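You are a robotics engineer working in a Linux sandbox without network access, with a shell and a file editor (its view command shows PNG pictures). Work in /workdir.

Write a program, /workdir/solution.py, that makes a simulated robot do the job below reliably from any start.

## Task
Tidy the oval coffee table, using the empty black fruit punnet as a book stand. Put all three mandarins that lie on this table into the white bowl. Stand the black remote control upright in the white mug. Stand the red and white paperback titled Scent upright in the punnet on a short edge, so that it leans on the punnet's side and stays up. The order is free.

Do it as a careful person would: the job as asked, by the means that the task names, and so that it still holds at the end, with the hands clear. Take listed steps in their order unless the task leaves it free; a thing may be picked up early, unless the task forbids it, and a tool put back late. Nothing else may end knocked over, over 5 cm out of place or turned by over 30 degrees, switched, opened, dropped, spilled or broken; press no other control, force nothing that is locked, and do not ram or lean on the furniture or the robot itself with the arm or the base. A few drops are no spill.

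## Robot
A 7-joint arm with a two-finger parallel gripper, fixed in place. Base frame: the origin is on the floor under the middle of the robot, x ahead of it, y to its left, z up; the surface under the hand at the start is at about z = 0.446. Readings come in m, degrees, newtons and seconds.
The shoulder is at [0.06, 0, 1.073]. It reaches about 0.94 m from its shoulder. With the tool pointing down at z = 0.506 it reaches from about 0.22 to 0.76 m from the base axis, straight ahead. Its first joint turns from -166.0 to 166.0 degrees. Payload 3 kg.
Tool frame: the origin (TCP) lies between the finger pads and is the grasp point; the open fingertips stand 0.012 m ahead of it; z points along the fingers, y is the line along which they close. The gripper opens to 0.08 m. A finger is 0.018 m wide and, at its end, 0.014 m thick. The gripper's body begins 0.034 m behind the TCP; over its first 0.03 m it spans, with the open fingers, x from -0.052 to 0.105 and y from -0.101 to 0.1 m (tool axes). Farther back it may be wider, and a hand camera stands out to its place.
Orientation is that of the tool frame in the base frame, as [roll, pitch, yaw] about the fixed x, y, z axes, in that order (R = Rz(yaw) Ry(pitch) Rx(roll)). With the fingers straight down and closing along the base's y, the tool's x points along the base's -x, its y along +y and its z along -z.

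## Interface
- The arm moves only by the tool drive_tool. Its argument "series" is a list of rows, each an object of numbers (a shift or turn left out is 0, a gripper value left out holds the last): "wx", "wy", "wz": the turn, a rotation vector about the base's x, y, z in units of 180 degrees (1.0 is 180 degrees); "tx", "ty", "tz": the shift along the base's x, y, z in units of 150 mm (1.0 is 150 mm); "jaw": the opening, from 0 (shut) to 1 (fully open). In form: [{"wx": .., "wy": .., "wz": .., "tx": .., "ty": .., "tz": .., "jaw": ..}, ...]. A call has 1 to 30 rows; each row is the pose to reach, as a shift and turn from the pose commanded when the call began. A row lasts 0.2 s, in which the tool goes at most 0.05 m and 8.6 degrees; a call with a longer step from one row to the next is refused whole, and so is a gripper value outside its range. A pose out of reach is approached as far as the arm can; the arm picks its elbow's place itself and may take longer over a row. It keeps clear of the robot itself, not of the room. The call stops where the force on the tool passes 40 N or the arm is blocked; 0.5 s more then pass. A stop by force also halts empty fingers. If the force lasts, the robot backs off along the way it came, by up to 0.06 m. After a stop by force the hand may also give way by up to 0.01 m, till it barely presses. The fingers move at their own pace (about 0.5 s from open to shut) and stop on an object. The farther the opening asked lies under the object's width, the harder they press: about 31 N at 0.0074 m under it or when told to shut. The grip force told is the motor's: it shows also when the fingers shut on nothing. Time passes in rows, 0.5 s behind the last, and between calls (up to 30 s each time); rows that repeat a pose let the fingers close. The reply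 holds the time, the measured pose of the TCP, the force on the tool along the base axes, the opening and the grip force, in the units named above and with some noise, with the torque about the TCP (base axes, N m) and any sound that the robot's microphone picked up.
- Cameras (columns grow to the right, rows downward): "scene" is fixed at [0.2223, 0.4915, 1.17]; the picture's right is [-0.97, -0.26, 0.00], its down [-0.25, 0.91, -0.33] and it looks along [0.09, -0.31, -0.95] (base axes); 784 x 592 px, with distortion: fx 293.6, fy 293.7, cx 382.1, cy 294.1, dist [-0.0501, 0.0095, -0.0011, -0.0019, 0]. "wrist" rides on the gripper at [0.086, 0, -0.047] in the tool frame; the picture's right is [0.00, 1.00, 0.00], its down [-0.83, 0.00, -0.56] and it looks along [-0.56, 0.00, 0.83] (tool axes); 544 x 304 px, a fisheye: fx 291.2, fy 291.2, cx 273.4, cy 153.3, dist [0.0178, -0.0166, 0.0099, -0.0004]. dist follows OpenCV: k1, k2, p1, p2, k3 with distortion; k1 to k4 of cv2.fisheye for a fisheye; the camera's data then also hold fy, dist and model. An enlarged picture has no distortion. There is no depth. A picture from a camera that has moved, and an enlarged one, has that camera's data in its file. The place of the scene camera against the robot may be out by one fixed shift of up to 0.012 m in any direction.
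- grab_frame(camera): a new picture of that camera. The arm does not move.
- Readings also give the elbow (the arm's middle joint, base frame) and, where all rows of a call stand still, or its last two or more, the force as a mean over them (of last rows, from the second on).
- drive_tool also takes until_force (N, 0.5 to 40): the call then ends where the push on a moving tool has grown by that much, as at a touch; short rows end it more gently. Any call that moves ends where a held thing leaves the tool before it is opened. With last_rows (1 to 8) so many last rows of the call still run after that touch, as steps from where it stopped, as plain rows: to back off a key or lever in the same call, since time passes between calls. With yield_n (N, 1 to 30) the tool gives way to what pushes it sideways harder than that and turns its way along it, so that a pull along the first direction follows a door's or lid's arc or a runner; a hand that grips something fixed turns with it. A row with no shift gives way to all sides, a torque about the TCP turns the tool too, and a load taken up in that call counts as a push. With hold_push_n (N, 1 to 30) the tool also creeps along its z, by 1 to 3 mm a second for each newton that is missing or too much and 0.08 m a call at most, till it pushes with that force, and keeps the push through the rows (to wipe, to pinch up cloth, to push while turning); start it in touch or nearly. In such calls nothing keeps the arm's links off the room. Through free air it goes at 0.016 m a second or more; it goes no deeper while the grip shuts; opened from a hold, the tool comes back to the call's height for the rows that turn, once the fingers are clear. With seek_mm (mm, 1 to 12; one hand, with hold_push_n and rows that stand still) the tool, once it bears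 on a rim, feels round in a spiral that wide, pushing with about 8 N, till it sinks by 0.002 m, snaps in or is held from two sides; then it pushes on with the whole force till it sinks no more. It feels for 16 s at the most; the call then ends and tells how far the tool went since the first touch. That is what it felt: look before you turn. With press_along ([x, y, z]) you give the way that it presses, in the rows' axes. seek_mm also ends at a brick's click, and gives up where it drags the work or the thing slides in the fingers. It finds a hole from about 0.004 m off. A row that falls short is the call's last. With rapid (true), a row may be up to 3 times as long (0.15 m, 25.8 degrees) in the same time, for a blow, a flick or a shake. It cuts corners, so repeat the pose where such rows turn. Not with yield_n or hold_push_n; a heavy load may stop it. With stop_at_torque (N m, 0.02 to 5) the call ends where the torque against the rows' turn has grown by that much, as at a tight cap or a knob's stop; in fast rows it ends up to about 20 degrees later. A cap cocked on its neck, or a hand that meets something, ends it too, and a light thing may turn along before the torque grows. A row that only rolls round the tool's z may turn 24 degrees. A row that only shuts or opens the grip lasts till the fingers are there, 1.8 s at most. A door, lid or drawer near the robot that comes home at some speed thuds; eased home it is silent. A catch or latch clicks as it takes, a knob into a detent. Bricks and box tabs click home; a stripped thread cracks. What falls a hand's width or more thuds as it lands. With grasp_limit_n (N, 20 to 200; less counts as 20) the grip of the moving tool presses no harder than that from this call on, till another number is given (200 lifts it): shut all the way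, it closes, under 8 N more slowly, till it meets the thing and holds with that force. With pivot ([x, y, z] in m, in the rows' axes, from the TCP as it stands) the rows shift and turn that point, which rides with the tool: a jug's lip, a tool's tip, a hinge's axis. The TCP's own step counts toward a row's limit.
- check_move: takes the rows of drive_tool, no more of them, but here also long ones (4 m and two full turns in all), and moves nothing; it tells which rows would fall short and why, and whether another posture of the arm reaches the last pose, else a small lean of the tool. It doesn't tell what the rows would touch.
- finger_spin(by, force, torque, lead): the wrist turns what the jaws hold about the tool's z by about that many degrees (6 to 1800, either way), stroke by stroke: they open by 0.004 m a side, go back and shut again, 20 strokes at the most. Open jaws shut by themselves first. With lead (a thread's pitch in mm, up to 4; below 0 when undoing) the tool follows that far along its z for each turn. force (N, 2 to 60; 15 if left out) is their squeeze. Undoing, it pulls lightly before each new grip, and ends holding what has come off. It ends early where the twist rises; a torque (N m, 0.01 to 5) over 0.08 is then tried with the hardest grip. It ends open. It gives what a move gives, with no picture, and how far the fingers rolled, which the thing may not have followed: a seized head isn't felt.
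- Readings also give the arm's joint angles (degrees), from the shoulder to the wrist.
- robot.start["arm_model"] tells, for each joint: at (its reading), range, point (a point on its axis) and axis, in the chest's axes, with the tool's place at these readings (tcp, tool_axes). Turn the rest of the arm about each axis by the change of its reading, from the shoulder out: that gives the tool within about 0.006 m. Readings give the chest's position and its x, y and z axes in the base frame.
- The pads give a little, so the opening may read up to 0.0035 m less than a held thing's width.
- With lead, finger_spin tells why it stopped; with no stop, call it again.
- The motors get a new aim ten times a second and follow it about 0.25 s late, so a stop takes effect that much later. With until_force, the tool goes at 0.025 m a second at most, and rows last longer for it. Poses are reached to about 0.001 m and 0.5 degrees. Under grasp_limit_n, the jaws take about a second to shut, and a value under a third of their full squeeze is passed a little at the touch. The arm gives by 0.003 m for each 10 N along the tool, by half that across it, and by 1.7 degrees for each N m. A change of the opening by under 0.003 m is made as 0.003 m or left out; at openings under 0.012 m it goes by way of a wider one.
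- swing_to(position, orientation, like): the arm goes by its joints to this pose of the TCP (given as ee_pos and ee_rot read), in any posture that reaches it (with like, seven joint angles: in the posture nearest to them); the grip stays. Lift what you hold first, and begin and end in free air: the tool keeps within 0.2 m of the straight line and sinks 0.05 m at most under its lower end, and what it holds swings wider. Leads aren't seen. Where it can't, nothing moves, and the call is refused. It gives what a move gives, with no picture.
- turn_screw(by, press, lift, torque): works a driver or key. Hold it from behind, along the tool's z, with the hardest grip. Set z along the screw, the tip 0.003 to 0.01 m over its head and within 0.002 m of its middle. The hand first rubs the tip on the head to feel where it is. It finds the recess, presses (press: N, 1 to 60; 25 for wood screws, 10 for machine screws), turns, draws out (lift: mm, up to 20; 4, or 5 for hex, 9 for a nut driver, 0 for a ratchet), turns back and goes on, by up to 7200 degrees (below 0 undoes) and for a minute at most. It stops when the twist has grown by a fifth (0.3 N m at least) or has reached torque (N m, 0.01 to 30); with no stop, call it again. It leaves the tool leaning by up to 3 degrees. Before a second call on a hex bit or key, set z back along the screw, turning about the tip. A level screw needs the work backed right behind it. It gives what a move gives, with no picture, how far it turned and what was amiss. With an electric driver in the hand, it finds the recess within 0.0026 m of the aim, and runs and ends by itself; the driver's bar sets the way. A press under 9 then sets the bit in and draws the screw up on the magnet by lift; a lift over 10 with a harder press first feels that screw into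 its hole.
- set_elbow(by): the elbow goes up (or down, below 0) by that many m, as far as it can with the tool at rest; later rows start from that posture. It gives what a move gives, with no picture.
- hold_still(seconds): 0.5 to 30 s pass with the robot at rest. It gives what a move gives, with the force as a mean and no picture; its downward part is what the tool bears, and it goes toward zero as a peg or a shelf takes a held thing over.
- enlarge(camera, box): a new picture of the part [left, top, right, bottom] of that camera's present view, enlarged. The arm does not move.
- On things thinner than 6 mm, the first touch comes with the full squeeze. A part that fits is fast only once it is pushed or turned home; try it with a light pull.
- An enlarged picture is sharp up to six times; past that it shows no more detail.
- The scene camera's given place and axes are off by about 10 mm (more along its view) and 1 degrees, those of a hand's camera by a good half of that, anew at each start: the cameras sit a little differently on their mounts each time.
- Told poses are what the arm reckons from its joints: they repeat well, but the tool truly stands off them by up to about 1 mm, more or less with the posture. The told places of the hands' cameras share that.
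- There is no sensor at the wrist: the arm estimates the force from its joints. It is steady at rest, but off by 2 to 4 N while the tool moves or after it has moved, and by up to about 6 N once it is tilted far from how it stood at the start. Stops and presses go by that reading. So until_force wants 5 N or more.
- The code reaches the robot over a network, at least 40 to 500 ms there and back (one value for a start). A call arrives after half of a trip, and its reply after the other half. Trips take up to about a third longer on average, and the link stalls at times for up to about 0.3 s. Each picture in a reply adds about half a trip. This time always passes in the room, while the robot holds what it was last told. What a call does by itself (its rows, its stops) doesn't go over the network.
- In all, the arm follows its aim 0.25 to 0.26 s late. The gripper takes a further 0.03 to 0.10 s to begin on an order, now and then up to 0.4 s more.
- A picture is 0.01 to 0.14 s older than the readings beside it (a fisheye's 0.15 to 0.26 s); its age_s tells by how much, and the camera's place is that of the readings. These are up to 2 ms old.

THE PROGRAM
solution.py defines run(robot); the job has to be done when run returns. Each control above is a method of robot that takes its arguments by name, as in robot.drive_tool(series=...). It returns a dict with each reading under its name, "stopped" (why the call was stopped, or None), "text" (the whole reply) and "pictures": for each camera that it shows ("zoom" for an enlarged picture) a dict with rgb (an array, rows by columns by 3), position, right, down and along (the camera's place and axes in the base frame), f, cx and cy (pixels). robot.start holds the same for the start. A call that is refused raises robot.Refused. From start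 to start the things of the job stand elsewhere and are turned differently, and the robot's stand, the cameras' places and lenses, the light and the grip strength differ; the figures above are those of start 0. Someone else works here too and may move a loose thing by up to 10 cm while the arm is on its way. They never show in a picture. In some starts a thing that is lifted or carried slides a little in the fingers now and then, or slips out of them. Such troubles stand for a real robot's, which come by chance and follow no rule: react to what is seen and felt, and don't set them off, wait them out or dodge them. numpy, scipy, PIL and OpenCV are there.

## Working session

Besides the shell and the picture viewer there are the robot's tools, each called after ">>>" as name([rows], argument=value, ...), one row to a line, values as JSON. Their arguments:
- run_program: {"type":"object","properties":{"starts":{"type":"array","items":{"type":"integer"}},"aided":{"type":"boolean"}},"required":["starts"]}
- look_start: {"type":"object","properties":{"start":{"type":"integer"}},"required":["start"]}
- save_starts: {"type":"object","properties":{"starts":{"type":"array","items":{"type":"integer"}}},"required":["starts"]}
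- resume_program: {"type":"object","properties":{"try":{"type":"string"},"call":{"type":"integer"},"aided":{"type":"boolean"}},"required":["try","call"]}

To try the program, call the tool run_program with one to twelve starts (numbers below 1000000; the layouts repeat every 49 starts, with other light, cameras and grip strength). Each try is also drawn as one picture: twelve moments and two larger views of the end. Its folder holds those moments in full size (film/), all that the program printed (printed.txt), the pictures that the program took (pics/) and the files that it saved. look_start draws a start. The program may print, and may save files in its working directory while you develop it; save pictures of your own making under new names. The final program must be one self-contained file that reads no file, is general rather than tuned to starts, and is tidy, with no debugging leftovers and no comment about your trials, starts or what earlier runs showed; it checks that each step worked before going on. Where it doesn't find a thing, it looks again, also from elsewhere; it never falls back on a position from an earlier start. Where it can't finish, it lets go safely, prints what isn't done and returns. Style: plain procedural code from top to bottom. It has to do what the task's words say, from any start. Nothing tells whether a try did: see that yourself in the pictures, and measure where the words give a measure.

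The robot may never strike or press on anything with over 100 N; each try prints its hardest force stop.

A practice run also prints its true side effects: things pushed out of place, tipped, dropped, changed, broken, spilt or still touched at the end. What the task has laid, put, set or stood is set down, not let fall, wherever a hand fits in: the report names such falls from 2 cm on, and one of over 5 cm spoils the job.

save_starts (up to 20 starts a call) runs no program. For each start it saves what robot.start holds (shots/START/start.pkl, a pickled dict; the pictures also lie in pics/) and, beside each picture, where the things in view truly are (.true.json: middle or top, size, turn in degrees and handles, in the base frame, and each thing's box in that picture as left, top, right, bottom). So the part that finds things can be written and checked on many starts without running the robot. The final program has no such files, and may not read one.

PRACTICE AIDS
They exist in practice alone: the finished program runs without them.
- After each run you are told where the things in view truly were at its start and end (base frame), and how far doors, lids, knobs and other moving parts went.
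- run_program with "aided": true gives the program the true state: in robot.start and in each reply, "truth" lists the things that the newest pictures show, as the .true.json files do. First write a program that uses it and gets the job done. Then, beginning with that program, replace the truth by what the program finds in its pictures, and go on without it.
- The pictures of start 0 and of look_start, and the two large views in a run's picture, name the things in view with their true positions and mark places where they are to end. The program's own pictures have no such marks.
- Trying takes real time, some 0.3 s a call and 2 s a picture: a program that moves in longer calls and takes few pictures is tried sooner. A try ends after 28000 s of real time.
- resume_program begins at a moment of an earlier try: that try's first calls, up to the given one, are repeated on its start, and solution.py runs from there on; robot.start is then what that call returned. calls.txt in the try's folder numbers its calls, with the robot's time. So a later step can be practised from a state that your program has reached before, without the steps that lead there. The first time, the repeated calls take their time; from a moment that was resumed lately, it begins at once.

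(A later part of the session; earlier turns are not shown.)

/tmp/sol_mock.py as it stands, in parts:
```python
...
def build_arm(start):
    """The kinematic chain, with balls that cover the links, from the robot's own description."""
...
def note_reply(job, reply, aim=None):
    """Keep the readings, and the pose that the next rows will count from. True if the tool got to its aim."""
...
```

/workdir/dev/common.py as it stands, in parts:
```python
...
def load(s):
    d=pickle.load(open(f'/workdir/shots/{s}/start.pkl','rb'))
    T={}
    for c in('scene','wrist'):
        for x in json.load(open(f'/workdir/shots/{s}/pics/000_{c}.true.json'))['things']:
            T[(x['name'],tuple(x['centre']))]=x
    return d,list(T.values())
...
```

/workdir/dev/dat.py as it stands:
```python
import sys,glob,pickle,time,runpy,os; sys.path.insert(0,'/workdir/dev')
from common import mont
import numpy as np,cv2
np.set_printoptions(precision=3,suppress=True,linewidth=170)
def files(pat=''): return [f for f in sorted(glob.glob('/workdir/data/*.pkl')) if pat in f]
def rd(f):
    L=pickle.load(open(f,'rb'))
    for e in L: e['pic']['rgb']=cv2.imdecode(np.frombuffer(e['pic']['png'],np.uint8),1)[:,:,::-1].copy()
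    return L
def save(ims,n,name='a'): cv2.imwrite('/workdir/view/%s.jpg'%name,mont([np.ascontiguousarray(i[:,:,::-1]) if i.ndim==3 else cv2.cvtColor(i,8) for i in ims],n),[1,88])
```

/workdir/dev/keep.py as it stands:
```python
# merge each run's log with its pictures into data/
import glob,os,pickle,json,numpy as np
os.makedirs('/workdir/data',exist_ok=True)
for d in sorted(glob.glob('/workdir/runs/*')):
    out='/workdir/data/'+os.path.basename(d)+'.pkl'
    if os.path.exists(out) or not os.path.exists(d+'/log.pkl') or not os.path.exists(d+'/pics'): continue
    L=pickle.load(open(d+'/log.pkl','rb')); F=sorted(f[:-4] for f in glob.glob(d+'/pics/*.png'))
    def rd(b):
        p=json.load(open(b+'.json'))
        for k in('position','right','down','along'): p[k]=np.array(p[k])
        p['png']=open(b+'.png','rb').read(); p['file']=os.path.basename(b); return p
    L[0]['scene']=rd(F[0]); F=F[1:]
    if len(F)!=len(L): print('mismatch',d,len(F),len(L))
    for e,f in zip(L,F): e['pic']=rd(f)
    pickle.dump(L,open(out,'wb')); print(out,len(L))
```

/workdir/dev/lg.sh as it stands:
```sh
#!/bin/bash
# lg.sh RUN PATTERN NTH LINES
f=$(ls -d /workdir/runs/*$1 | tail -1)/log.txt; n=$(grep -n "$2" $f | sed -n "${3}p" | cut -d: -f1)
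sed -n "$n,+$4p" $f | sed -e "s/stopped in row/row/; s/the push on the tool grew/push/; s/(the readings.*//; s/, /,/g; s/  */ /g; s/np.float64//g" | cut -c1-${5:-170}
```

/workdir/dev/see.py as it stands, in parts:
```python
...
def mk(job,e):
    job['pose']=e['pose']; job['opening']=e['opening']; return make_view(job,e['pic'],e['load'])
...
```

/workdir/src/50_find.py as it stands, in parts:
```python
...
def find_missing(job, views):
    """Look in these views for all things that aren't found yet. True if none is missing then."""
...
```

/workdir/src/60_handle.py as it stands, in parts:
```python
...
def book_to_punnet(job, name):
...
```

>>> run_program(starts=[24,319,446,371,216,12,22,28,41,42,10,31], aided=true)

```text
start 24: the program ran to its end; ended at 767 s after 416 calls; force stops 0; side effects: none; picture: runs/029_start24/film.png
truly, at the start (base frame, m): mandarin middle [0.753, 0.339, 0.475], turned 119.0 degrees; rice bowl middle [0.59, 0.466, 0.483], turned 20.0 degrees; mandarin middle [0.569, 0.277, 0.475], turned -113.0 degrees; television remote middle [0.46, 0.341, 0.463], turned 136.0 degrees; mug middle [0.37, 0.492, 0.501], turned -37.0 degrees; paperback middle [0.455, 0.121, 0.463], turned -76.0 degrees; fruit punnet middle [0.194, 0.639, 0.541], turned -121.0 degrees; mandarin middle [0.339, 0.23, 0.475], turned 113.0 degrees; tied tulip bunch middle [0.76, 0.03, 0.672], turned -136.0 degrees; bottle cap middle [0.766, 0.231, 0.763], turned 14.0 degrees; flower vase middle [0.738, 0.019, 0.553], turned -136.0 degrees
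truly, at the end (base frame, m): mandarin middle [0.56, 0.465, 0.506], turned 63.0 degrees; rice bowl middle [0.59, 0.466, 0.483], turned 20.0 degrees; mandarin middle [0.593, 0.448, 0.481], turned -82.0 degrees; television remote middle [0.351, 0.503, 0.543], turned 75.0 degrees; mug middle [0.37, 0.492, 0.501], turned -38.0 degrees; paperback middle [0.242, 0.613, 0.594], turned -30.0 degrees; fruit punnet middle [0.196, 0.638, 0.541], turned -121.0 degrees; mandarin middle [0.591, 0.491, 0.491], turned 145.0 degrees; bottle cap middle [0.766, 0.231, 0.763], turned 14.0 degrees; tied tulip bunch middle [0.76, 0.03, 0.672], turned -136.0 degrees
truly, parts that move: remote channel down button slides from 0 (shut) to 2 (open) mm: -0 at the start, -0 to -0 on the way, -0 at the end; remote channel up button slides from 0 (shut) to 2 (open) mm: -0 at the start, -0 to -0 on the way, -0 at the end; remote volume down button slides from 0 (shut) to 2 (open) mm: -0 at the start, -0 to -0 on the way, -0 at the end; remote volume up button slides from 0 (shut) to 2 (open) mm: -0 at the start, -0 to -0 on the way, -0 at the end; remote power button slides from 0 (shut) to 2 (open) mm: -0 at the start, -0 to -0 on the way, -0 at the end; remote mute button slides from 0 (shut) to 2 (open) mm: -0 at the start, -0 to -0 on the way, -0 at the end
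mand mand rake mand remo remo book book book remo The job is done. cpu 106

start 319: the program ran to its end; ended at 602 s after 359 calls; force stops 0; side effects: rice bowl was pushed out of place; picture: runs/029_start319/film.png
truly, at the start (base frame, m): mandarin middle [0.613, 0.337, 0.472], turned -144.0 degrees; rice bowl middle [0.719, 0.421, 0.48], turned -100.0 degrees; mandarin middle [0.67, 0.192, 0.472], turned 49.0 degrees; television remote middle [0.423, 0.334, 0.46], turned 74.0 degrees; mug middle [0.477, 0.481, 0.498], turned -14.0 degrees; paperback middle [0.552, 0.12, 0.46], turned -130.0 degrees; fruit punnet middle [0.203, 0.587, 0.538], turned -115.0 degrees; mandarin middle [0.51, 0.232, 0.472], turned 67.0 degrees; remote volume down button middle [0.416, 0.324, 0.471], slid to -0.0 (shut 0.0, open 0.002); remote volume up button middle [0.393, 0.331, 0.471], slid to -0.0 (shut 0.0, open 0.002); remote channel down button middle [0.422, 0.345, 0.471], slid to -0.0 (shut 0.0, open 0.002); remote channel up button middle [0.399, 0.352, 0.471], slid to -0.0 (shut 0.0, open 0.002); remote power button middle [0.359, 0.341, 0.471], slid to -0.0 (shut 0.0, open 0.002); remote mute button middle [0.365, 0.362, 0.471], slid to -0.0 (shut 0.0, open 0.002)
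truly, at the end (base frame, m): mandarin middle [0.604, 0.446, 0.479], turned 173.0 degrees; rice bowl middle [0.62, 0.437, 0.48], turned -94.0 degrees; mandarin middle [0.614, 0.409, 0.496], turned -179.0 degrees; television remote middle [0.459, 0.494, 0.539], turned 30.0 degrees; mug middle [0.478, 0.482, 0.498], turned -13.0 degrees; paperback middle [0.253, 0.564, 0.591], turned -25.0 degrees; fruit punnet middle [0.205, 0.586, 0.538], turned -115.0 degrees; mandarin middle [0.646, 0.437, 0.488], turned 39.0 degrees
truly, parts that move: remote volume down button slides from 0 (shut) to 2 (open) mm: -0 at the start, -0 to -0 on the way, -0 at the end; remote volume up button slides from 0 (shut) to 2 (open) mm: -0 at the start, -0 to -0 on the way, -0 at the end; remote channel down button slides from 0 (shut) to 2 (open) mm: -0 at the start, -0 to -0 on the way, -0 at the end; remote channel up button slides from 0 (shut) to 2 (open) mm: -0 at the start, -0 to -0 on the way, -0 at the end; remote power button slides from 0 (shut) to 2 (open) mm: -0 at the start, -0 to -0 on the way, -0 at the end; remote mute button slides from 0 (shut) to 2 (open) mm: -0 at the start, -0 to -0 on the way, -0 at the end
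pull mand mand mand retu retu remo book book retu retu Not done: the bowl is not back in its place. cpu 90

start 446: the program ran to its end; ended at 684 s after 358 calls; force stops 0; side effects: none; picture: runs/029_start446/film.png
truly, at the start (base frame, m): mandarin middle [0.459, 0.324, 0.465], turned -120.0 degrees; rice bowl middle [0.721, 0.356, 0.473], turned -28.0 degrees; mandarin middle [0.614, 0.052, 0.465], turned -21.0 degrees; television remote middle [0.32, 0.312, 0.453], turned 137.0 degrees; mug middle [0.572, 0.541, 0.491], turned 1.0 degrees; paperback middle [0.503, 0.151, 0.453], turned -50.0 degrees; fruit punnet middle [0.303, 0.615, 0.531], turned -124.0 degrees; mandarin middle [0.39, 0.277, 0.465], turned -125.0 degrees; tied tulip bunch middle [0.84, -0.02, 0.661], turned -139.0 degrees; bottle cap middle [0.855, 0.181, 0.753], turned 11.0 degrees; flower vase middle [0.817, -0.03, 0.542], turned -139.0 degrees
truly, at the end (base frame, m): mandarin middle [0.705, 0.359, 0.472], turned -65.0 degrees; rice bowl middle [0.717, 0.351, 0.473], turned -27.0 degrees; mandarin middle [0.741, 0.338, 0.486], turned -59.0 degrees; television remote middle [0.557, 0.525, 0.53], turned -1.0 degrees; mug middle [0.572, 0.541, 0.491], turned 1.0 degrees; paperback middle [0.35, 0.584, 0.584], turned -34.0 degrees; fruit punnet middle [0.306, 0.614, 0.531], turned -124.0 degrees; mandarin middle [0.7, 0.325, 0.498], turned -154.0 degrees; bottle cap middle [0.855, 0.181, 0.753], turned 11.0 degrees; tied tulip bunch middle [0.84, -0.02, 0.661], turned -139.0 degrees
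truly, parts that move: remote volume down button slides from 0 (shut) to 2 (open) mm: -0 at the start, -0 to -0 on the way, -0 at the end; remote channel down button slides from 0 (shut) to 2 (open) mm: -0 at the start, -0 to -0 on the way, -0 at the end; remote volume up button slides from 0 (shut) to 2 (open) mm: -0 at the start, -0 to -0 on the way, -0 at the end; remote channel up button slides from 0 (shut) to 2 (open) mm: -0 at the start, -0 to -0 on the way, -0 at the end; remote power button slides from 0 (shut) to 2 (open) mm: -0 at the start, -0 to -0 on the way, -0 at the end; remote mute button slides from 0 (shut) to 2 (open) mm: -0 at the start, -0 to -0 on the way, -0 at the end
pull mand mand mand retu remo remo book book remo remo The job is done. cpu 95

start 371: the program ran to its end; ended at 658 s after 409 calls; force stops 0; side effects: mandarin was let fall 4 cm into its place; picture: runs/029_start371/film.png
truly, at the start (base frame, m): mandarin middle [0.643, -0.115, 0.468], turned -89.0 degrees; rice bowl middle [0.854, -0.08, 0.476], turned 153.0 degrees; mandarin middle [0.64, -0.286, 0.468], turned -74.0 degrees; television remote middle [0.488, 0.104, 0.457], turned -78.0 degrees; mug middle [0.763, 0.065, 0.494], turned 15.0 degrees; paperback middle [0.447, -0.233, 0.456], turned -98.0 degrees; fruit punnet middle [0.632, 0.325, 0.534], turned -163.0 degrees; mandarin middle [0.555, -0.066, 0.468], turned 39.0 degrees; remote volume down button middle [0.489, 0.115, 0.467], slid to -0.0 (shut 0.0, open 0.002); remote channel down button middle [0.494, 0.094, 0.467], slid to -0.0 (shut 0.0, open 0.002); remote volume up button middle [0.513, 0.12, 0.467], slid to -0.0 (shut 0.0, open 0.002); remote channel up button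 middle [0.517, 0.099, 0.467], slid to -0.0 (shut 0.0, open 0.002); remote power button middle [0.548, 0.128, 0.467], slid to -0.0 (shut 0.0, open 0.002); remote mute button middle [0.553, 0.107, 0.467], slid to -0.0 (shut 0.0, open 0.002); cake box middle [0.599, 0.305, 0.469], turned -159.0 degrees
truly, at the end (base frame, m): mandarin middle [0.86, -0.094, 0.474], turned -32.0 degrees; rice bowl middle [0.849, -0.079, 0.476], turned 156.0 degrees; mandarin middle [0.826, -0.098, 0.498], turned -128.0 degrees; television remote middle [0.75, 0.061, 0.536], turned -15.0 degrees; mug middle [0.763, 0.065, 0.494], turned 15.0 degrees; paperback middle [0.65, 0.274, 0.588], turned -72.0 degrees; fruit punnet middle [0.632, 0.324, 0.534], turned -162.0 degrees; mandarin middle [0.835, -0.059, 0.481], turned 87.0 degrees; remote power button middle [0.737, 0.054, 0.6], slid to -0.0 (shut 0.0, open 0.002); remote mute button middle [0.758, 0.048, 0.6], slid to -0.0 (shut 0.0, open 0.002)
truly, parts that move: remote volume down button slides from 0 (shut) to 2 (open) mm: -0 at the start, -0 to -0 on the way, -0 at the end; remote channel down button slides from 0 (shut) to 2 (open) mm: -0 at the start, -0 to -0 on the way, -0 at the end; remote volume up button slides from 0 (shut) to 2 (open) mm: -0 at the start, -0 to -0 on the way, -0 at the end; remote channel up button slides from 0 (shut) to 2 (open) mm: -0 at the start, -0 to -0 on the way, -0 at the end; remote power button slides from 0 (shut) to 2 (open) mm: -0 at the start, -0 to -0 on the way, -0 at the end; remote mute button slides from 0 (shut) to 2 (open) mm: -0 at the start, -0 to -0 on the way, -0 at the end
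pull mand mand mand retu remo remo book book The job is done. cpu 96

start 216: the program ran to its end; ended at 582 s after 363 calls; force stops 0; side effects: none; picture: runs/029_start216/film.png
truly, at the start (base frame, m): mandarin middle [0.397, 0.433, 0.464], turned -50.0 degrees; rice bowl middle [0.602, 0.511, 0.472], turned 37.0 degrees; mandarin middle [0.538, 0.361, 0.464], turned 71.0 degrees; television remote middle [0.321, 0.559, 0.453], turned 61.0 degrees; mug middle [0.392, 0.661, 0.49], turned -45.0 degrees; paperback middle [0.437, 0.241, 0.452], turned 47.0 degrees; fruit punnet middle [0.072, 0.671, 0.53], turned -116.0 degrees; mandarin middle [0.113, 0.417, 0.464], turned 11.0 degrees; tied tulip bunch middle [0.685, 0.11, 0.661], turned -132.0 degrees; bottle cap middle [0.675, 0.311, 0.753], turned 18.0 degrees; wine bottle middle [0.675, 0.311, 0.601], turned 18.0 degrees; flower vase middle [0.664, 0.098, 0.542], turned -132.0 degrees
truly, at the end (base frame, m): mandarin middle [0.579, 0.513, 0.471], turned -45.0 degrees; rice bowl middle [0.596, 0.513, 0.472], turned 37.0 degrees; mandarin middle [0.62, 0.503, 0.482], turned 107.0 degrees; television remote middle [0.381, 0.672, 0.532], turned 30.0 degrees; mug middle [0.392, 0.661, 0.49], turned -46.0 degrees; paperback middle [0.121, 0.647, 0.584], turned 154.0 degrees; fruit punnet middle [0.074, 0.67, 0.53], turned -116.0 degrees; mandarin middle [0.6, 0.542, 0.494], turned 19.0 degrees; bottle cap middle [0.675, 0.311, 0.753], turned 18.0 degrees; tied tulip bunch middle [0.685, 0.11, 0.661], turned -132.0 degrees
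truly, parts that move: remote volume down button slides from 0 (shut) to 2 (open) mm: -0 at the start, -0 to -0 on the way, -0 at the end; remote volume up button slides from 0 (shut) to 2 (open) mm: -0 at the start, -0 to -0 on the way, -0 at the end; remote channel down button slides from 0 (shut) to 2 (open) mm: -0 at the start, -0 to -0 on the way, -0 at the end; remote channel up button slides from 0 (shut) to 2 (open) mm: -0 at the start, -0 to -0 on the way, -0 at the end; remote power button slides from 0 (shut) to 2 (open) mm: -0 at the start, -0 to -0 on the way, -0 at the end; remote mute button slides from 0 (shut) to 2 (open) mm: -0 at the start, -0 to -0 on the way, -0 at the end
pull mand mand mand retu remo remo book book The job is done. cpu 88

start 12: the program ran to its end; ended at 498 s after 294 calls; force stops 0; side effects: none; picture: runs/029_start12/film.png
truly, at the start (base frame, m): mandarin middle [0.573, 0.161, 0.47], turned 104.0 degrees; rice bowl middle [0.736, 0.327, 0.478], turned 33.0 degrees; mandarin middle [0.687, 0.197, 0.47], turned 163.0 degrees; television remote middle [0.48, 0.27, 0.459], turned 6.0 degrees; mug middle [0.594, 0.439, 0.496], turned 79.0 degrees; paperback middle [0.57, -0.035, 0.458], turned 32.0 degrees; fruit punnet middle [0.274, 0.515, 0.536], turned -123.0 degrees; mandarin middle [0.298, 0.205, 0.47], turned -166.0 degrees; bottle cap middle [0.828, 0.083, 0.759], turned 11.0 degrees; remote volume down button middle [0.469, 0.273, 0.469], slid to -0.0 (shut 0.0, open 0.002); remote channel down button middle [0.491, 0.276, 0.469], slid to -0.0 (shut 0.0, open 0.002); remote volume up button middle [0.466, 0.297, 0.469], slid to -0.0 (shut 0.0, open 0.002); remote channel up button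 middle [0.488, 0.299, 0.469], slid to -0.0 (shut 0.0, open 0.002)
truly, at the end (base frame, m): mandarin middle [0.75, 0.304, 0.485], turned 70.0 degrees; rice bowl middle [0.735, 0.322, 0.478], turned 37.0 degrees; mandarin middle [0.724, 0.336, 0.476], turned 101.0 degrees; television remote middle [0.593, 0.427, 0.538], turned 0.0 degrees; mug middle [0.594, 0.439, 0.496], turned 79.0 degrees; paperback middle [0.319, 0.484, 0.59], turned 146.0 degrees; fruit punnet middle [0.275, 0.514, 0.536], turned -124.0 degrees; mandarin middle [0.712, 0.303, 0.501], turned -55.0 degrees; bottle cap middle [0.828, 0.083, 0.759], turned 11.0 degrees; tied tulip bunch middle [0.813, -0.118, 0.667], turned -139.0 degrees
truly, parts that move: remote volume down button slides from 0 (shut) to 2 (open) mm: -0 at the start, -0 to -0 on the way, -0 at the end; remote channel down button slides from 0 (shut) to 2 (open) mm: -0 at the start, -0 to -0 on the way, -0 at the end; remote volume up button slides from 0 (shut) to 2 (open) mm: -0 at the start, -0 to -0 on the way, -0 at the end; remote channel up button slides from 0 (shut) to 2 (open) mm: -0 at the start, -0 to -0 on the way, -0 at the end; remote mute button slides from 0 (shut) to 2 (open) mm: -0 at the start, -0 to -0 on the way, -0 at the end; remote power button slides from 0 (shut) to 2 (open) mm: -0 at the start, -0 to -0 on the way, -0 at the end
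pull mand mand mand retu remo book book The job is done. cpu 80

start 22: the program ran to its end; ended at 514 s after 294 calls; force stops 0; side effects: none; picture: runs/029_start22/film.png
truly, at the start (base frame, m): mandarin middle [0.58, 0.205, 0.473], turned -56.0 degrees; rice bowl middle [0.704, 0.345, 0.481], turned -132.0 degrees; mandarin middle [0.655, 0.102, 0.473], turned -130.0 degrees; television remote middle [0.389, 0.293, 0.462], turned -53.0 degrees; mug middle [0.545, 0.422, 0.499], turned 156.0 degrees; paperback middle [0.493, -0.028, 0.461], turned 142.0 degrees; fruit punnet middle [0.214, 0.46, 0.539], turned -115.0 degrees; mandarin middle [0.545, 0.266, 0.473], turned -155.0 degrees; remote channel down button middle [0.399, 0.287, 0.472], slid to -0.0 (shut 0.0, open 0.002); remote channel up button middle [0.418, 0.302, 0.472], slid to -0.0 (shut 0.0, open 0.002); remote volume down button middle [0.386, 0.305, 0.472], slid to -0.0 (shut 0.0, open 0.002); remote volume up button middle [0.405, 0.319, 0.472], slid to -0.0 (shut 0.0, open 0.002); remote mute button middle [0.447, 0.323, 0.472], slid to -0.0 (shut 0.0, open 0.002); remote power button middle [0.433, 0.341, 0.472], slid to -0.0 (shut 0.0, open 0.002); bottle cap middle [0.827, 0.118, 0.762], turned 20.0 degrees
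truly, at the end (base frame, m): mandarin middle [0.698, 0.315, 0.493], turned -21.0 degrees; rice bowl middle [0.68, 0.335, 0.481], turned -135.0 degrees; mandarin middle [0.688, 0.362, 0.501], turned -21.0 degrees; television remote middle [0.557, 0.418, 0.541], turned 0.0 degrees; mug middle [0.545, 0.422, 0.499], turned 156.0 degrees; paperback middle [0.265, 0.439, 0.593], turned 154.0 degrees; fruit punnet middle [0.216, 0.459, 0.539], turned -116.0 degrees; mandarin middle [0.662, 0.339, 0.479], turned -117.0 degrees; bottle cap middle [0.827, 0.118, 0.762], turned 20.0 degrees; tied tulip bunch middle [0.843, -0.083, 0.67], turned -130.0 degrees
truly, parts that move: remote channel down button slides from 0 (shut) to 2 (open) mm: -0 at the start, -0 to -0 on the way, -0 at the end; remote channel up button slides from 0 (shut) to 2 (open) mm: -0 at the start, -0 to -0 on the way, -0 at the end; remote volume down button slides from 0 (shut) to 2 (open) mm: -0 at the start, -0 to -0 on the way, -0 at the end; remote volume up button slides from 0 (shut) to 2 (open) mm: -0 at the start, -0 to -0 on the way, -0 at the end; remote mute button slides from 0 (shut) to 2 (open) mm: -0 at the start, -0 to -0 on the way, -0 at the end; remote power button slides from 0 (shut) to 2 (open) mm: -0 at the start, -0 to -0 on the way, -0 at the end
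pull mand mand mand remo book book book The job is done. cpu 115

start 28: the program ran to its end; ended at 531 s after 310 calls; force stops 0; side effects: mandarin was let fall 3 cm into its place; picture: runs/029_start28/film.png
truly, at the start (base frame, m): mandarin middle [0.643, -0.116, 0.468], turned -89.0 degrees; rice bowl middle [0.854, -0.08, 0.476], turned 153.0 degrees; mandarin middle [0.64, -0.286, 0.468], turned -74.0 degrees; television remote middle [0.488, 0.103, 0.457], turned -78.0 degrees; mug middle [0.763, 0.064, 0.494], turned 15.0 degrees; paperback middle [0.447, -0.233, 0.456], turned -98.0 degrees; fruit punnet middle [0.632, 0.325, 0.534], turned -163.0 degrees; mandarin middle [0.555, -0.066, 0.468], turned 39.0 degrees; tied tulip bunch middle [0.646, -0.506, 0.665], turned -178.0 degrees; flower vase middle [0.623, -0.5, 0.546], turned -178.0 degrees; bottle cap middle [0.785, -0.361, 0.757], turned -28.0 degrees; wine bottle middle [0.785, -0.361, 0.605], turned -28.0 degrees
truly, at the end (base frame, m): mandarin middle [0.862, -0.094, 0.475], turned -30.0 degrees; rice bowl middle [0.85, -0.079, 0.476], turned 156.0 degrees; mandarin middle [0.829, -0.101, 0.5], turned -132.0 degrees; television remote middle [0.75, 0.063, 0.536], turned -15.0 degrees; mug middle [0.763, 0.064, 0.494], turned 15.0 degrees; paperback middle [0.65, 0.273, 0.588], turned -73.0 degrees; fruit punnet middle [0.633, 0.323, 0.534], turned -163.0 degrees; mandarin middle [0.837, -0.061, 0.482], turned 128.0 degrees; bottle cap middle [0.785, -0.361, 0.757], turned -28.0 degrees; tied tulip bunch middle [0.646, -0.506, 0.665], turned -178.0 degrees
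truly, parts that move: remote mute button slides from 0 (shut) to 2 (open) mm: -0 at the start, -0 to -0 on the way, -0 at the end; remote power button slides from 0 (shut) to 2 (open) mm: -0 at the start, -0 to -0 on the way, -0 at the end; remote channel up button slides from 0 (shut) to 2 (open) mm: -0 at the start, -0 to -0 on the way, -0 at the end; remote volume up button slides from 0 (shut) to 2 (open) mm: -0 at the start, -0 to -0 on the way, -0 at the end; remote channel down button slides from 0 (shut) to 2 (open) mm: -0 at the start, -0 to -0 on the way, -0 at the end; remote volume down button slides from 0 (shut) to 2 (open) mm: -0 at the start, -0 to -0 on the way, -0 at the end
pull mand mand mand retu remo remo book book The job is done. cpu 89

start 41: the program did not end by itself; ended at 382 s after 222 calls; force stops 0; side effects: none; picture: runs/029_start41/film.png
truly, at the start (base frame, m): mandarin middle [0.626, 0.066, 0.461], turned 130.0 degrees; rice bowl middle [0.697, 0.184, 0.469], turned 88.0 degrees; mandarin middle [0.705, -0.071, 0.461], turned -111.0 degrees; television remote middle [0.33, 0.355, 0.45], turned 89.0 degrees; mug middle [0.611, 0.366, 0.487], turned -163.0 degrees; paperback middle [0.374, 0.008, 0.449], turned 168.0 degrees; fruit punnet middle [0.492, 0.605, 0.527], turned -167.0 degrees; mandarin middle [0.328, 0.169, 0.461], turned -15.0 degrees; remote volume down button middle [0.326, 0.344, 0.461], slid to -0.0 (shut 0.0, open 0.002); remote volume up button middle [0.302, 0.345, 0.461], slid to -0.0 (shut 0.0, open 0.002); remote channel down button middle [0.326, 0.366, 0.461], slid to -0.0 (shut 0.0, open 0.002); remote channel up button middle [0.302, 0.367, 0.461], slid to -0.0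 (shut 0.0, open 0.002); remote power button middle [0.266, 0.345, 0.461], slid to -0.0 (shut 0.0, open 0.002); remote mute button middle [0.266, 0.367, 0.461], slid to -0.0 (shut 0.0, open 0.002); bottle cap middle [0.593, -0.09, 0.75], turned -33.0 degrees
truly, at the end (base frame, m): mandarin middle [0.684, 0.174, 0.467], turned 134.0 degrees; rice bowl middle [0.697, 0.184, 0.469], turned 88.0 degrees; mandarin middle [0.717, 0.161, 0.492], turned -96.0 degrees; television remote middle [0.624, 0.376, 0.529], turned 15.0 degrees; mug middle [0.611, 0.366, 0.487], turned -163.0 degrees; paperback middle [0.374, 0.008, 0.449], turned 168.0 degrees; fruit punnet middle [0.492, 0.605, 0.527], turned -167.0 degrees; mandarin middle [0.714, 0.204, 0.477], turned 7.0 degrees; bottle cap middle [0.593, -0.09, 0.75], turned -33.0 degrees; tied tulip bunch middle [0.444, -0.225, 0.658], turned 177.0 degrees
truly, parts that move: remote volume down button slides from 0 (shut) to 2 (open) mm: -0 at the start, -0 to -0 on the way, -0 at the end; remote volume up button slides from 0 (shut) to 2 (open) mm: -0 at the start, -0 to -0 on the way, -0 at the end; remote channel down button slides from 0 (shut) to 2 (open) mm: -0 at the start, -0 to -0 on the way, -0 at the end; remote channel up button slides from 0 (shut) to 2 (open) mm: -0 at the start, -0 to -0 on the way, -0 at the end; remote power button slides from 0 (shut) to 2 (open) mm: -0 at the start, -0 to -0 on the way, -0 at the end; remote mute button slides from 0 (shut) to 2 (open) mm: -0 at the start, -0 to -0 on the way, -0 at the end

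start 42: the program ran to its end; ended at 836 s after 418 calls; force stops 0; side effects: none; picture: runs/029_start42/film.png
truly, at the start (base frame, m): mandarin middle [0.59, 0.019, 0.475], turned 149.0 degrees; rice bowl middle [0.855, -0.131, 0.483], turned 78.0 degrees; mandarin middle [0.536, -0.111, 0.475], turned 34.0 degrees; television remote middle [0.731, -0.13, 0.463], turned -179.0 degrees; mug middle [0.815, 0.059, 0.501], turned -92.0 degrees; paperback middle [0.46, -0.241, 0.463], turned -17.0 degrees; fruit punnet middle [0.641, 0.323, 0.541], turned -167.0 degrees; mandarin middle [0.51, 0.059, 0.475], turned 161.0 degrees
truly, at the end (base frame, m): mandarin middle [0.825, -0.115, 0.481], turned -146.0 degrees; rice bowl middle [0.832, -0.131, 0.483], turned 76.0 degrees; mandarin middle [0.842, -0.155, 0.491], turned 85.0 degrees; television remote middle [0.816, 0.076, 0.542], turned -45.0 degrees; mug middle [0.815, 0.059, 0.501], turned -92.0 degrees; paperback middle [0.628, 0.376, 0.594], turned -77.0 degrees; fruit punnet middle [0.641, 0.325, 0.541], turned -167.0 degrees; mandarin middle [0.805, -0.144, 0.505], turned 54.0 degrees; bottle cap middle [0.749, -0.371, 0.763], turned -32.0 degrees; tied tulip bunch middle [0.601, -0.507, 0.671], turned 178.0 degrees
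truly, parts that move: remote mute button slides from 0 (shut) to 2 (open) mm: -0 at the start, -0 to -0 on the way, -0 at the end; remote channel up button slides from 0 (shut) to 2 (open) mm: -0 at the start, -0 to -0 on the way, -0 at the end; remote channel down button slides from 0 (shut) to 2 (open) mm: -0 at the start, -0 to -0 on the way, -0 at the end; remote power button slides from 0 (shut) to 2 (open) mm: -0 at the start, -0 to -0 on the way, -0 at the end; remote volume up button slides from 0 (shut) to 2 (open) mm: -0 at the start, -0 to -0 on the way, -0 at the end; remote volume down button slides from 0 (shut) to 2 (open) mm: -0 at the start, -0 to -0 on the way, -0 at the end
book A swing was refused: it found no way there; nothing moved book remo pull pull mand mand mand mand mand retu remo The job is done. cpu 126

start 10: the program ran to its end; ended at 554 s after 273 calls; force stops 0; side effects: none; picture: runs/029_start10/film.png
truly, at the start (base frame, m): mandarin middle [0.646, 0.038, 0.469], turned 161.0 degrees; rice bowl middle [0.685, 0.19, 0.477], turned 175.0 degrees; mandarin middle [0.775, 0.082, 0.469], turned -144.0 degrees; television remote middle [0.465, 0.338, 0.458], turned -177.0 degrees; mug middle [0.723, 0.356, 0.495], turned 81.0 degrees; paperback middle [0.375, 0.14, 0.457], turned 155.0 degrees; fruit punnet middle [0.555, 0.621, 0.535], turned -170.0 degrees; mandarin middle [0.355, 0.381, 0.469], turned -71.0 degrees; remote power button middle [0.48, 0.274, 0.468], slid to -0.0 (shut 0.0, open 0.002); remote mute button middle [0.458, 0.273, 0.468], slid to -0.0 (shut 0.0, open 0.002); remote volume up button middle [0.478, 0.31, 0.468], slid to -0.0 (shut 0.0, open 0.002); remote channel up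 button middle [0.456, 0.309, 0.468], slid to -0.0 (shut 0.0, open 0.002); remote volume down button middle [0.476, 0.334, 0.468], slid to -0.0 (shut 0.0, open 0.002); remote channel down button middle [0.454, 0.333, 0.468], slid to -0.0 (shut 0.0, open 0.002); bottle cap middle [0.623, -0.078, 0.758], turned -35.0 degrees
truly, at the end (base frame, m): mandarin middle [0.687, 0.179, 0.476], turned 126.0 degrees; rice bowl middle [0.685, 0.194, 0.477], turned 167.0 degrees; mandarin middle [0.654, 0.193, 0.504], turned 137.0 degrees; television remote middle [0.733, 0.342, 0.537], turned -90.0 degrees; mug middle [0.723, 0.356, 0.495], turned 81.0 degrees; paperback middle [0.572, 0.567, 0.589], turned -81.0 degrees; fruit punnet middle [0.556, 0.618, 0.535], turned -171.0 degrees; mandarin middle [0.684, 0.221, 0.488], turned -140.0 degrees; bottle cap middle [0.623, -0.078, 0.758], turned -35.0 degrees; tied tulip bunch middle [0.468, -0.205, 0.666], turned 175.0 degrees
truly, parts that move: remote power button slides from 0 (shut) to 2 (open) mm: -0 at the start, -0 to -0 on the way, -0 at the end; remote mute button slides from 0 (shut) to 2 (open) mm: -0 at the start, -0 to -0 on the way, -0 at the end; remote volume up button slides from 0 (shut) to 2 (open) mm: -0 at the start, -0 to -0 on the way, -0 at the end; remote channel up button slides from 0 (shut) to 2 (open) mm: -0 at the start, -0 to -0 on the way, -0 at the end; remote volume down button slides from 0 (shut) to 2 (open) mm: -0 at the start, -0 to -0 on the way, -0 at the end; remote channel down button slides from 0 (shut) to 2 (open) mm: -0 at the start, -0 to -0 on the way, -0 at the end
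mand mand hook mand remo book book The job is done. cpu 82

start 31: the program ran to its end; ended at 531 s after 271 calls; force stops 0; side effects: none; picture: runs/029_start31/film.png
truly, at the start (base frame, m): mandarin middle [0.625, 0.337, 0.472], turned 22.0 degrees; rice bowl middle [0.559, 0.459, 0.48], turned -26.0 degrees; mandarin middle [0.378, 0.301, 0.472], turned -102.0 degrees; television remote middle [0.299, 0.394, 0.461], turned -59.0 degrees; mug middle [0.393, 0.537, 0.498], turned 52.0 degrees; paperback middle [0.461, 0.083, 0.46], turned -119.0 degrees; fruit punnet middle [0.113, 0.588, 0.538], turned -117.0 degrees; mandarin middle [0.446, 0.335, 0.472], turned -33.0 degrees; remote channel down button middle [0.308, 0.386, 0.472], slid to -0.0 (shut 0.0, open 0.002); remote channel up button middle [0.329, 0.399, 0.472], slid to -0.0 (shut 0.0, open 0.002); remote volume down button middle [0.297, 0.405, 0.472], slid to -0.0 (shut 0.0, open 0.002); remote mute button middle [0.36, 0.417, 0.472], slid to -0.0 (shut 0.0, open 0.002); remote volume up button middle [0.318, 0.418, 0.472], slid to -0.0 (shut 0.0, open 0.002); remote power button middle [0.349, 0.436, 0.472], slid to -0.0 (shut 0.0, open 0.002); bottle cap middle [0.709, 0.217, 0.761], turned 17.0 degrees
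truly, at the end (base frame, m): mandarin middle [0.569, 0.445, 0.478], turned -5.0 degrees; rice bowl middle [0.562, 0.459, 0.48], turned -25.0 degrees; mandarin middle [0.59, 0.47, 0.506], turned -122.0 degrees; television remote middle [0.383, 0.528, 0.54], turned 30.0 degrees; mug middle [0.393, 0.537, 0.498], turned 52.0 degrees; paperback middle [0.284, 0.468, 0.482], turned 106.0 degrees; fruit punnet middle [0.113, 0.588, 0.538], turned -117.0 degrees; mandarin middle [0.551, 0.48, 0.487], turned -14.0 degrees
truly, parts that move: remote channel down button slides from 0 (shut) to 2 (open) mm: -0 at the start, -0 to -0 on the way, -0 at the end; remote channel up button slides from 0 (shut) to 2 (open) mm: -0 at the start, -0 to -0 on the way, -0 at the end; remote volume down button slides from 0 (shut) to 2 (open) mm: -0 at the start, -0 to -0 on the way, -0 at the end; remote mute button slides from 0 (shut) to 2 (open) mm: -0 at the start, -0 to -0 on the way, -0 at the end; remote volume up button slides from 0 (shut) to 2 (open) mm: -0 at the start, -0 to -0 on the way, -0 at the end; remote power button slides from 0 (shut) to 2 (open) mm: -0 at the start, -0 to -0 on the way, -0 at the end
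mand mand mand mand remo book book Not done: the paperback is not seen standing in the punnet. cpu 87
```

```bash
cd /workdir; python dev/keep.py | tail -1; cat runs/029_start41/printed.txt | tail; tail -4 runs/029_start41/log.txt | cut -c1-200; tail -2 runs/029_start41/calls.txt | cut -c1-200; cat > dev/br.sh <<'EOF'
#!/bin/bash
grep -v "views \[[0-9]*, " /workdir/runs/$1/log.txt | grep -e '^STEP' -e '^  ~' -e 'left the tool' -e 'still.*False' -e refused | sed -e 's/np.int64//; s/ slack.*//; s/ q \[.*STOP/ STOP/; s/; the comm.*//' | uniq | cut -c1-130
EOF
bash dev/br.sh 029_start319 | tail -32; echo; bash dev/br.sh 029_start31 | tail -7
```

```text
/workdir/data/029_start446.pkl 66
  = find mandarin 1 views [39, 40, 41] True 0.67 [0.718 0.16  0.476] err [ 1.5 -0.5  4.2]
  = find mandarin 2 views [39, 40, 41] True 0.66 [0.682 0.176 0.455] err [-1.8  1.5  8. ]
  = find mandarin 3 views [39, 40, 41] True 0.65 [0.712 0.206 0.461] err [-1.9  2.   4.6]
 TRY book_to_punnet book
221 381.8 s hold_still
222 382.0 s grab_frame
  ~ bowl pull_ways ('(3, 0, 12, 1)', 'c2.71
STEP pull_bowl bowl cpu 1
  ~ mandarin 3 mandarin_ways ('(70, 0.0)', 'c0.47
  ~ bowl bowl_ways ('(195, (530))', 'c4.56
STEP mandarin_to_bowl mandarin 3 cpu 3
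  ~ mandarin 2 mandarin_ways ('(460, 0.0)', 'c0.01
  ~ bowl bowl_ways ('(315, (393))', 'c5.98
STEP mandarin_to_bowl mandarin 2 cpu 4
  ~ mandarin 1 mandarin_ways ('(302, 0.0)', 'c1.46
  ~ bowl bowl_ways ('(255, (460))', 'c6.58
STEP mandarin_to_bowl mandarin 1 cpu 2
  ~ bowl push_ways ('(16, 10, 90)', 'c5.10
STEP return_bowl bowl cpu 0
  ~ bowl push_ways ('(16, 10, 90)', 'c7.00
STEP return_bowl bowl cpu 0
  ~ remote remote_ways ('(1, 63)', 'c1.00
  ~ mug mug_ways ('300', 'c0.68
STEP remote_to_mug remote cpu 2
  ~ book shove_ways ('(3.141592653589793, -15, 0)', 'c0.91
STEP book_to_punnet book cpu 8
  ~ book scoop_ways ('((-1, -1, (0.046), 28), (0.3490658503988659))', 'c2.32
  ~ punnet punnet_ways ('(-1.5707963267948966, 3.141592653589793)', 'c-0.46
STEP book_to_punnet book cpu 4
  ~ bowl push_ways None
  ~ bowl pull_ways ('(8, 20, 17, 1)', 'c6.32
STEP return_bowl bowl cpu 2
  ~ bowl push_ways None
  ~ bowl pull_ways ('(19, 40, 17, -1)', 'c7.62
STEP return_bowl bowl cpu 2

STEP remote_to_mug remote cpu 2
  ~ book shove_ways ('(3.141592653589793, 30, 0)', 'c1.55
STEP book_to_punnet book cpu 7
  ~ book scoop_ways ('((-1, -1, 0, 14), (0.4886921905584123))', 'c2.76
   #240 swing 475.1 0  [0.3569, 0.3328, 0.7329] F [2.0, -2.0, 0.6] o 0.0 STOP the held thing left the tool
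  ~ punnet punnet_ways None
STEP book_to_punnet book cpu 3
```

View /workdir/runs/029_start31/film.png

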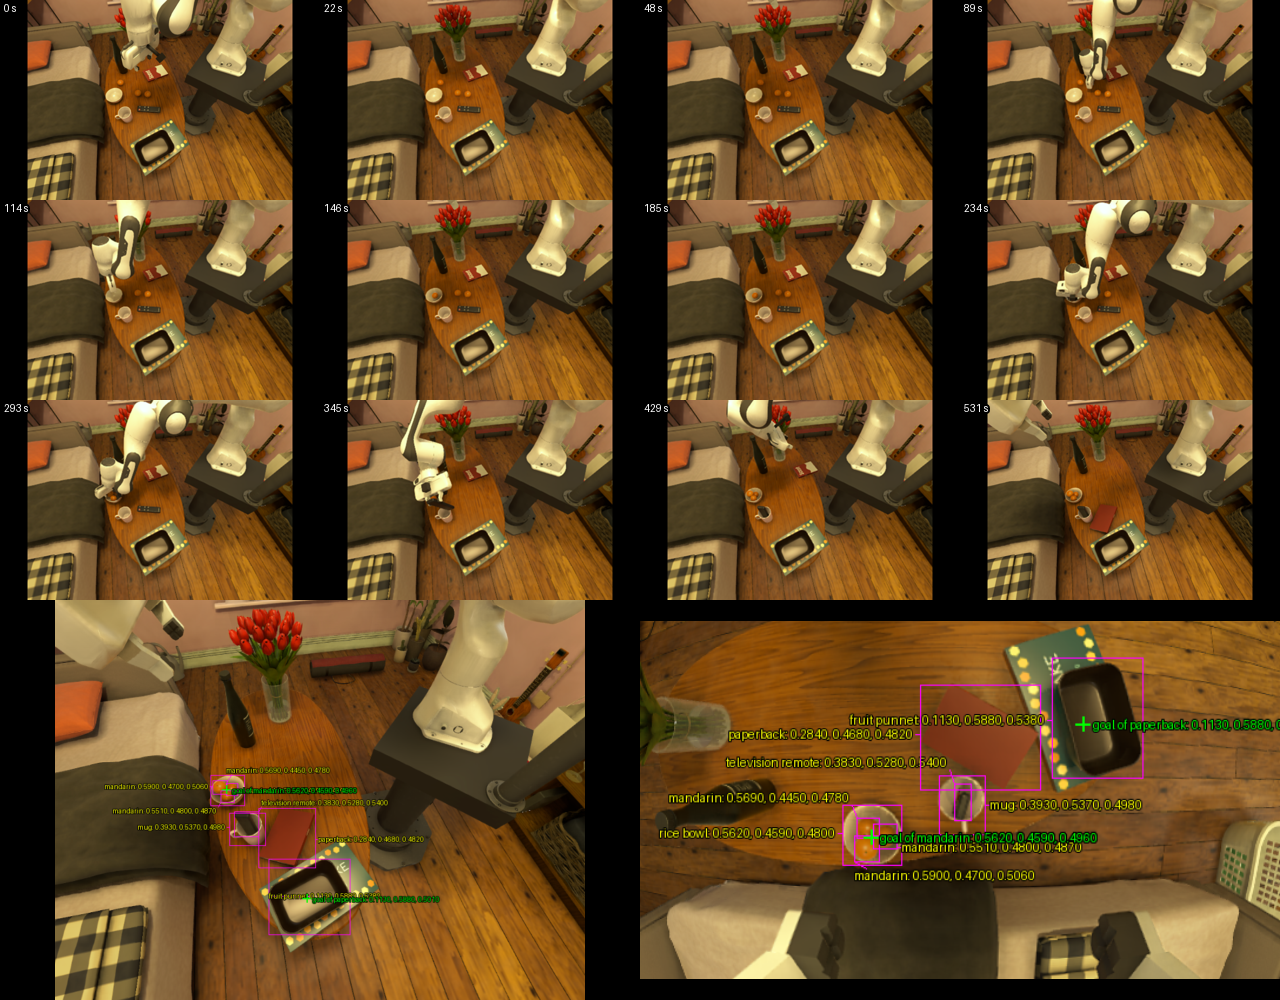

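```bash
cd /workdir && ls shots | head -60 | tr '\n' ' '; cat > dev/state.py <<'EOF'
exec(open('/workdir/dev/see.py').read())
import resource
class Stop(Exception): pass
class Rob:
    Refused=KeyError
    def __getattr__(s,n):
        def f(**k): raise Stop(n)
        return f
def state(pat,i):
    """job as after the survey whose last view is entry i"""
    L=rd(files(pat)[0]); e=L[i]; i%=len(L); st=pickle.load(open('/workdir/shots/0/start.pkl','rb'))
    job={'robot':Rob(),'arm':build_arm(st),'missed':[],'camera slip':e['slip'],'table':e['table'],'things':{}}
    V=[mk(job,x) for x in L[i-2:i+1]]; job['mount']=V[0]['mount']
    if i+1<len(L): job['things']=dict(L[i+1]['things'])
    else: find_missing(job,V)
    note_reply(job,st); job['bowl home']=[x for x in L if 'bowl' in x.get('things',{})][0]['things']['bowl'][0]
    return job,V,L
def mem(): return resource.getrusage(resource.RUSAGE_SELF).ru_maxrss//1024
EOF
cat > dev/t.py <<'EOF'
exec(open('/workdir/dev/state.py').read())
job,V,L=state('029_start41',-1); print(mem())
_c=choose
def choose(job,o,*a,**k):
    t=time.time(); r=_c(job,o,*a,**k)
    if len(o)>1000: print(len(o),bool(r),mem(),'%.1f'%(time.time()-t),flush=True)
    return r
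try: book_to_punnet(job,'book')
except Stop as s: print(s)
print(mem(),time.process_time())
EOF
python dev/t.py; free -m; grep "find.*book" runs/029_start31/log.txt | tail -12;  grep -h "find bowl" runs/029_start319/log.txt | tail -16 | cut -c15-
```

```text
0 1 10 11 12 13 14 15 16 17 18 19 2 20 21 22 23 24 25 26 27 28 29 3 30 31 32 33 34 35 36 37 38 39 4 40 41 42 43 44 45 46 47 48 49 5 50 51 52 53 54 55 56 57 58 59 6 7 8 9 216
24984 True 3782 20.3
drive_tool
3782 37.365195162
               total        used        free      shared  buff/cache   available
Mem:            3984         353        3689          13         131        3631
Swap:              0           0           0
  = find book views [44, 45, 46] False 0.24  
  = find upright book views [44, 45, 46] False 0.29  
  = find turned book views [44, 45, 46] False 0.39  
  = find standing book views [44, 45, 46] False 0.30  
  = find book views [47, 48, 49] False 0.23  
  = find upright book views [47, 48, 49] False 0.26  
  = find turned book views [47, 48, 49] False 0.31  
  = find standing book views [47, 48, 49] False 0.30  
  = find book views [50, 51, 52] False 0.14  
  = find upright book views [50, 51, 52] False 0.22  
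  = find turned book views [50, 51, 52] False 0.31  
  = find standing book views [50, 51, 52] False 0.22  
views [18, 19, 20] True 0.97 [0.62  0.437 0.452] err [ 0.6 -0.2  0. ]
views [22] True 1.05 [0.621 0.436 0.452] err [ 1.8 -0.8  0. ]
views [24, 25, 26] True 0.94 [0.62  0.437 0.452] err [-0.  -0.5 -0. ]
views [28] True 1.05 [0.621 0.437 0.452] err [ 1.1 -0.   0. ]
views [30, 31, 32] True 0.94 [0.62  0.436 0.452] err [-0.1 -0.5 -0. ]
views [33] True 1.04 [0.619 0.437 0.452] err [-1.   0.5 -0. ]
views [34, 35, 36] True 0.95 [0.62  0.436 0.452] err [-0. -1. -0.]
views [37] True 1.04 [0.619 0.437 0.452] err [-0.9  0.4 -0. ]
views [38, 39, 40] True 0.94 [0.62  0.436 0.452] err [ 0.1 -0.5 -0. ]
views [45, 46, 47] True 0.93 [0.62  0.436 0.452] err [-0.1 -0.6  0. ]
views [49, 50, 51] True 0.94 [0.62  0.436 0.452] err [-0.  -0.7  0. ]
views [55, 56, 57] True 0.94 [0.62  0.436 0.452] err [ 0.1 -0.6 -0. ]
views [58] True 1.04 [0.619 0.436 0.452] err [-1.4 -0.8 -0. ]
views [59, 60, 61] True 0.95 [0.62  0.436 0.452] err [-0.  -0.6 -0. ]
views [62] True 1.04 [0.621 0.437 0.452] err [ 0.8  0.1 -0. ]
views [63, 64, 65] True 0.94 [0.62  0.436 0.452] err [ 0.1 -0.6 -0. ]
```

```bash
cd /workdir && bash dev/lg.sh 029_start319 "push_ways" 1 8 150;  bash dev/lg.sh 029_start319 "pull_ways" 2 9 150; grep -h "find bowl" runs/029_start319/log.txt | head -5 | cut -c15-
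```

```text
 ~ bowl push_ways ('(16,10,90)','c5.10 slack 0.01 room 0.053 gap 0.002')
 #171 drive 302.8 5 [0.5077,0.4268,0.5388] F [1.3,1.2,1.8] o 0.0505 q [51,74,-7,92,-3,7,-43] 
 #172 drive 305.3 8 8 [0.5137,0.4272,0.5021] F [0.4,0.9,3.6] o 0.0505 q [50,81,-6,84,-4,8,-43] STOP row 8: the force on the tool changed by as much as
 #173 drive 306.4 1 5.5 [0.5137,0.4269,0.5021] F [0.0,0.5,1.9] o 0.0505 q [49,81,-6,84,-4,8,-43] STOP row 1: the force on the tool changed by as much 
 #174 drive 307.5 2 [0.499,0.4258,0.5018] F [1.2,1.3,0.8] o 0.0505 q [51,80,-7,87,-4,6,-42] 
 #175 drive 308.7 3 [0.486,0.4238,0.5709] F [2.0,2.0,-0.3] o 0.0505 q [53,67,-7,101,-4,5,-41] 
STEP return_bowl bowl cpu 0
 #176 drive 309.9 2 [0.4863,0.4239,0.5709] F [2.1,2.0,-0.2] o 0.08 q [53,67,-7,101,-4,5,-41] 
 #177 swing 311.8 0 [0.4285,0.4926,0.806] F [0.5,0.6,0.4] o 0.08 q [56,37,-2,106,-1,45,-14] 
 ~ bowl pull_ways ('(8,20,17,1)','c6.32 slack 0.00 room 0.044 gap 0.007')
 #320 drive 549.6 4 [0.5884,0.3875,0.5373] F [1.3,1.5,2.6] o 0.0241 q [7,86,26,78,-69,14,-74] 
 #321 drive 551.4 6 8 [0.5892,0.3882,0.5222] F [0.6,1.4,1.5] o 0.0241 q [8,89,26,75,-68,14,-75] STOP row 5: the force on the tool changed by as much a
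 #322 drive 552.6 4 5.5 [0.5891,0.3882,0.5215] F [0.6,1.4,1.3] o 0.0241 q [8,89,25,75,-69,13,-74] STOP row 3: the force on the tool changed by as much
 #323 drive 553.6 2 [0.5886,0.3883,0.5214] F [2.1,1.5,2.4] o 0.0244 q [8,89,26,75,-68,13,-76] 
 #324 drive 555.1 4 [0.5833,0.3807,0.5497] F [0.2,1.3,0.1] o 0.0241 q [7,83,25,82,-70,12,-73] 
 #325 drive 556.2 2 [0.5765,0.3703,0.5876] F [-0.1,1.4,0.1] o 0.0241 q [5,75,24,91,-71,11,-69] 
STEP return_bowl bowl cpu 2
 #326 drive 557.6 2 [0.5769,0.3704,0.5878] F [-0.2,1.2,0.2] o 0.08 q [5,75,24,91,-71,11,-70] 
 #327 swing 559.4 0 [0.6461,0.3415,0.672] F [0.4,1.6,-0.1] o 0.08 q [7,67,30,84,-58,46,-52] 
views [8, 9, 10] True 0.93 [0.72  0.421 0.453] err [ 0.9 -0.1  0. ]
views [8, 9, 10] True 0.91 [0.72  0.421 0.453] err [ 1. -0. -0.]
views [11] True 1.04 [0.718 0.421 0.452] err [-0.7  0.5 -0. ]
views [12, 13, 14] True 0.96 [0.62  0.437 0.452] err [0.9 0.2 0. ]
views [16] True 1.04 [0.621 0.438 0.452] err [1.7 1.1 0. ]
```

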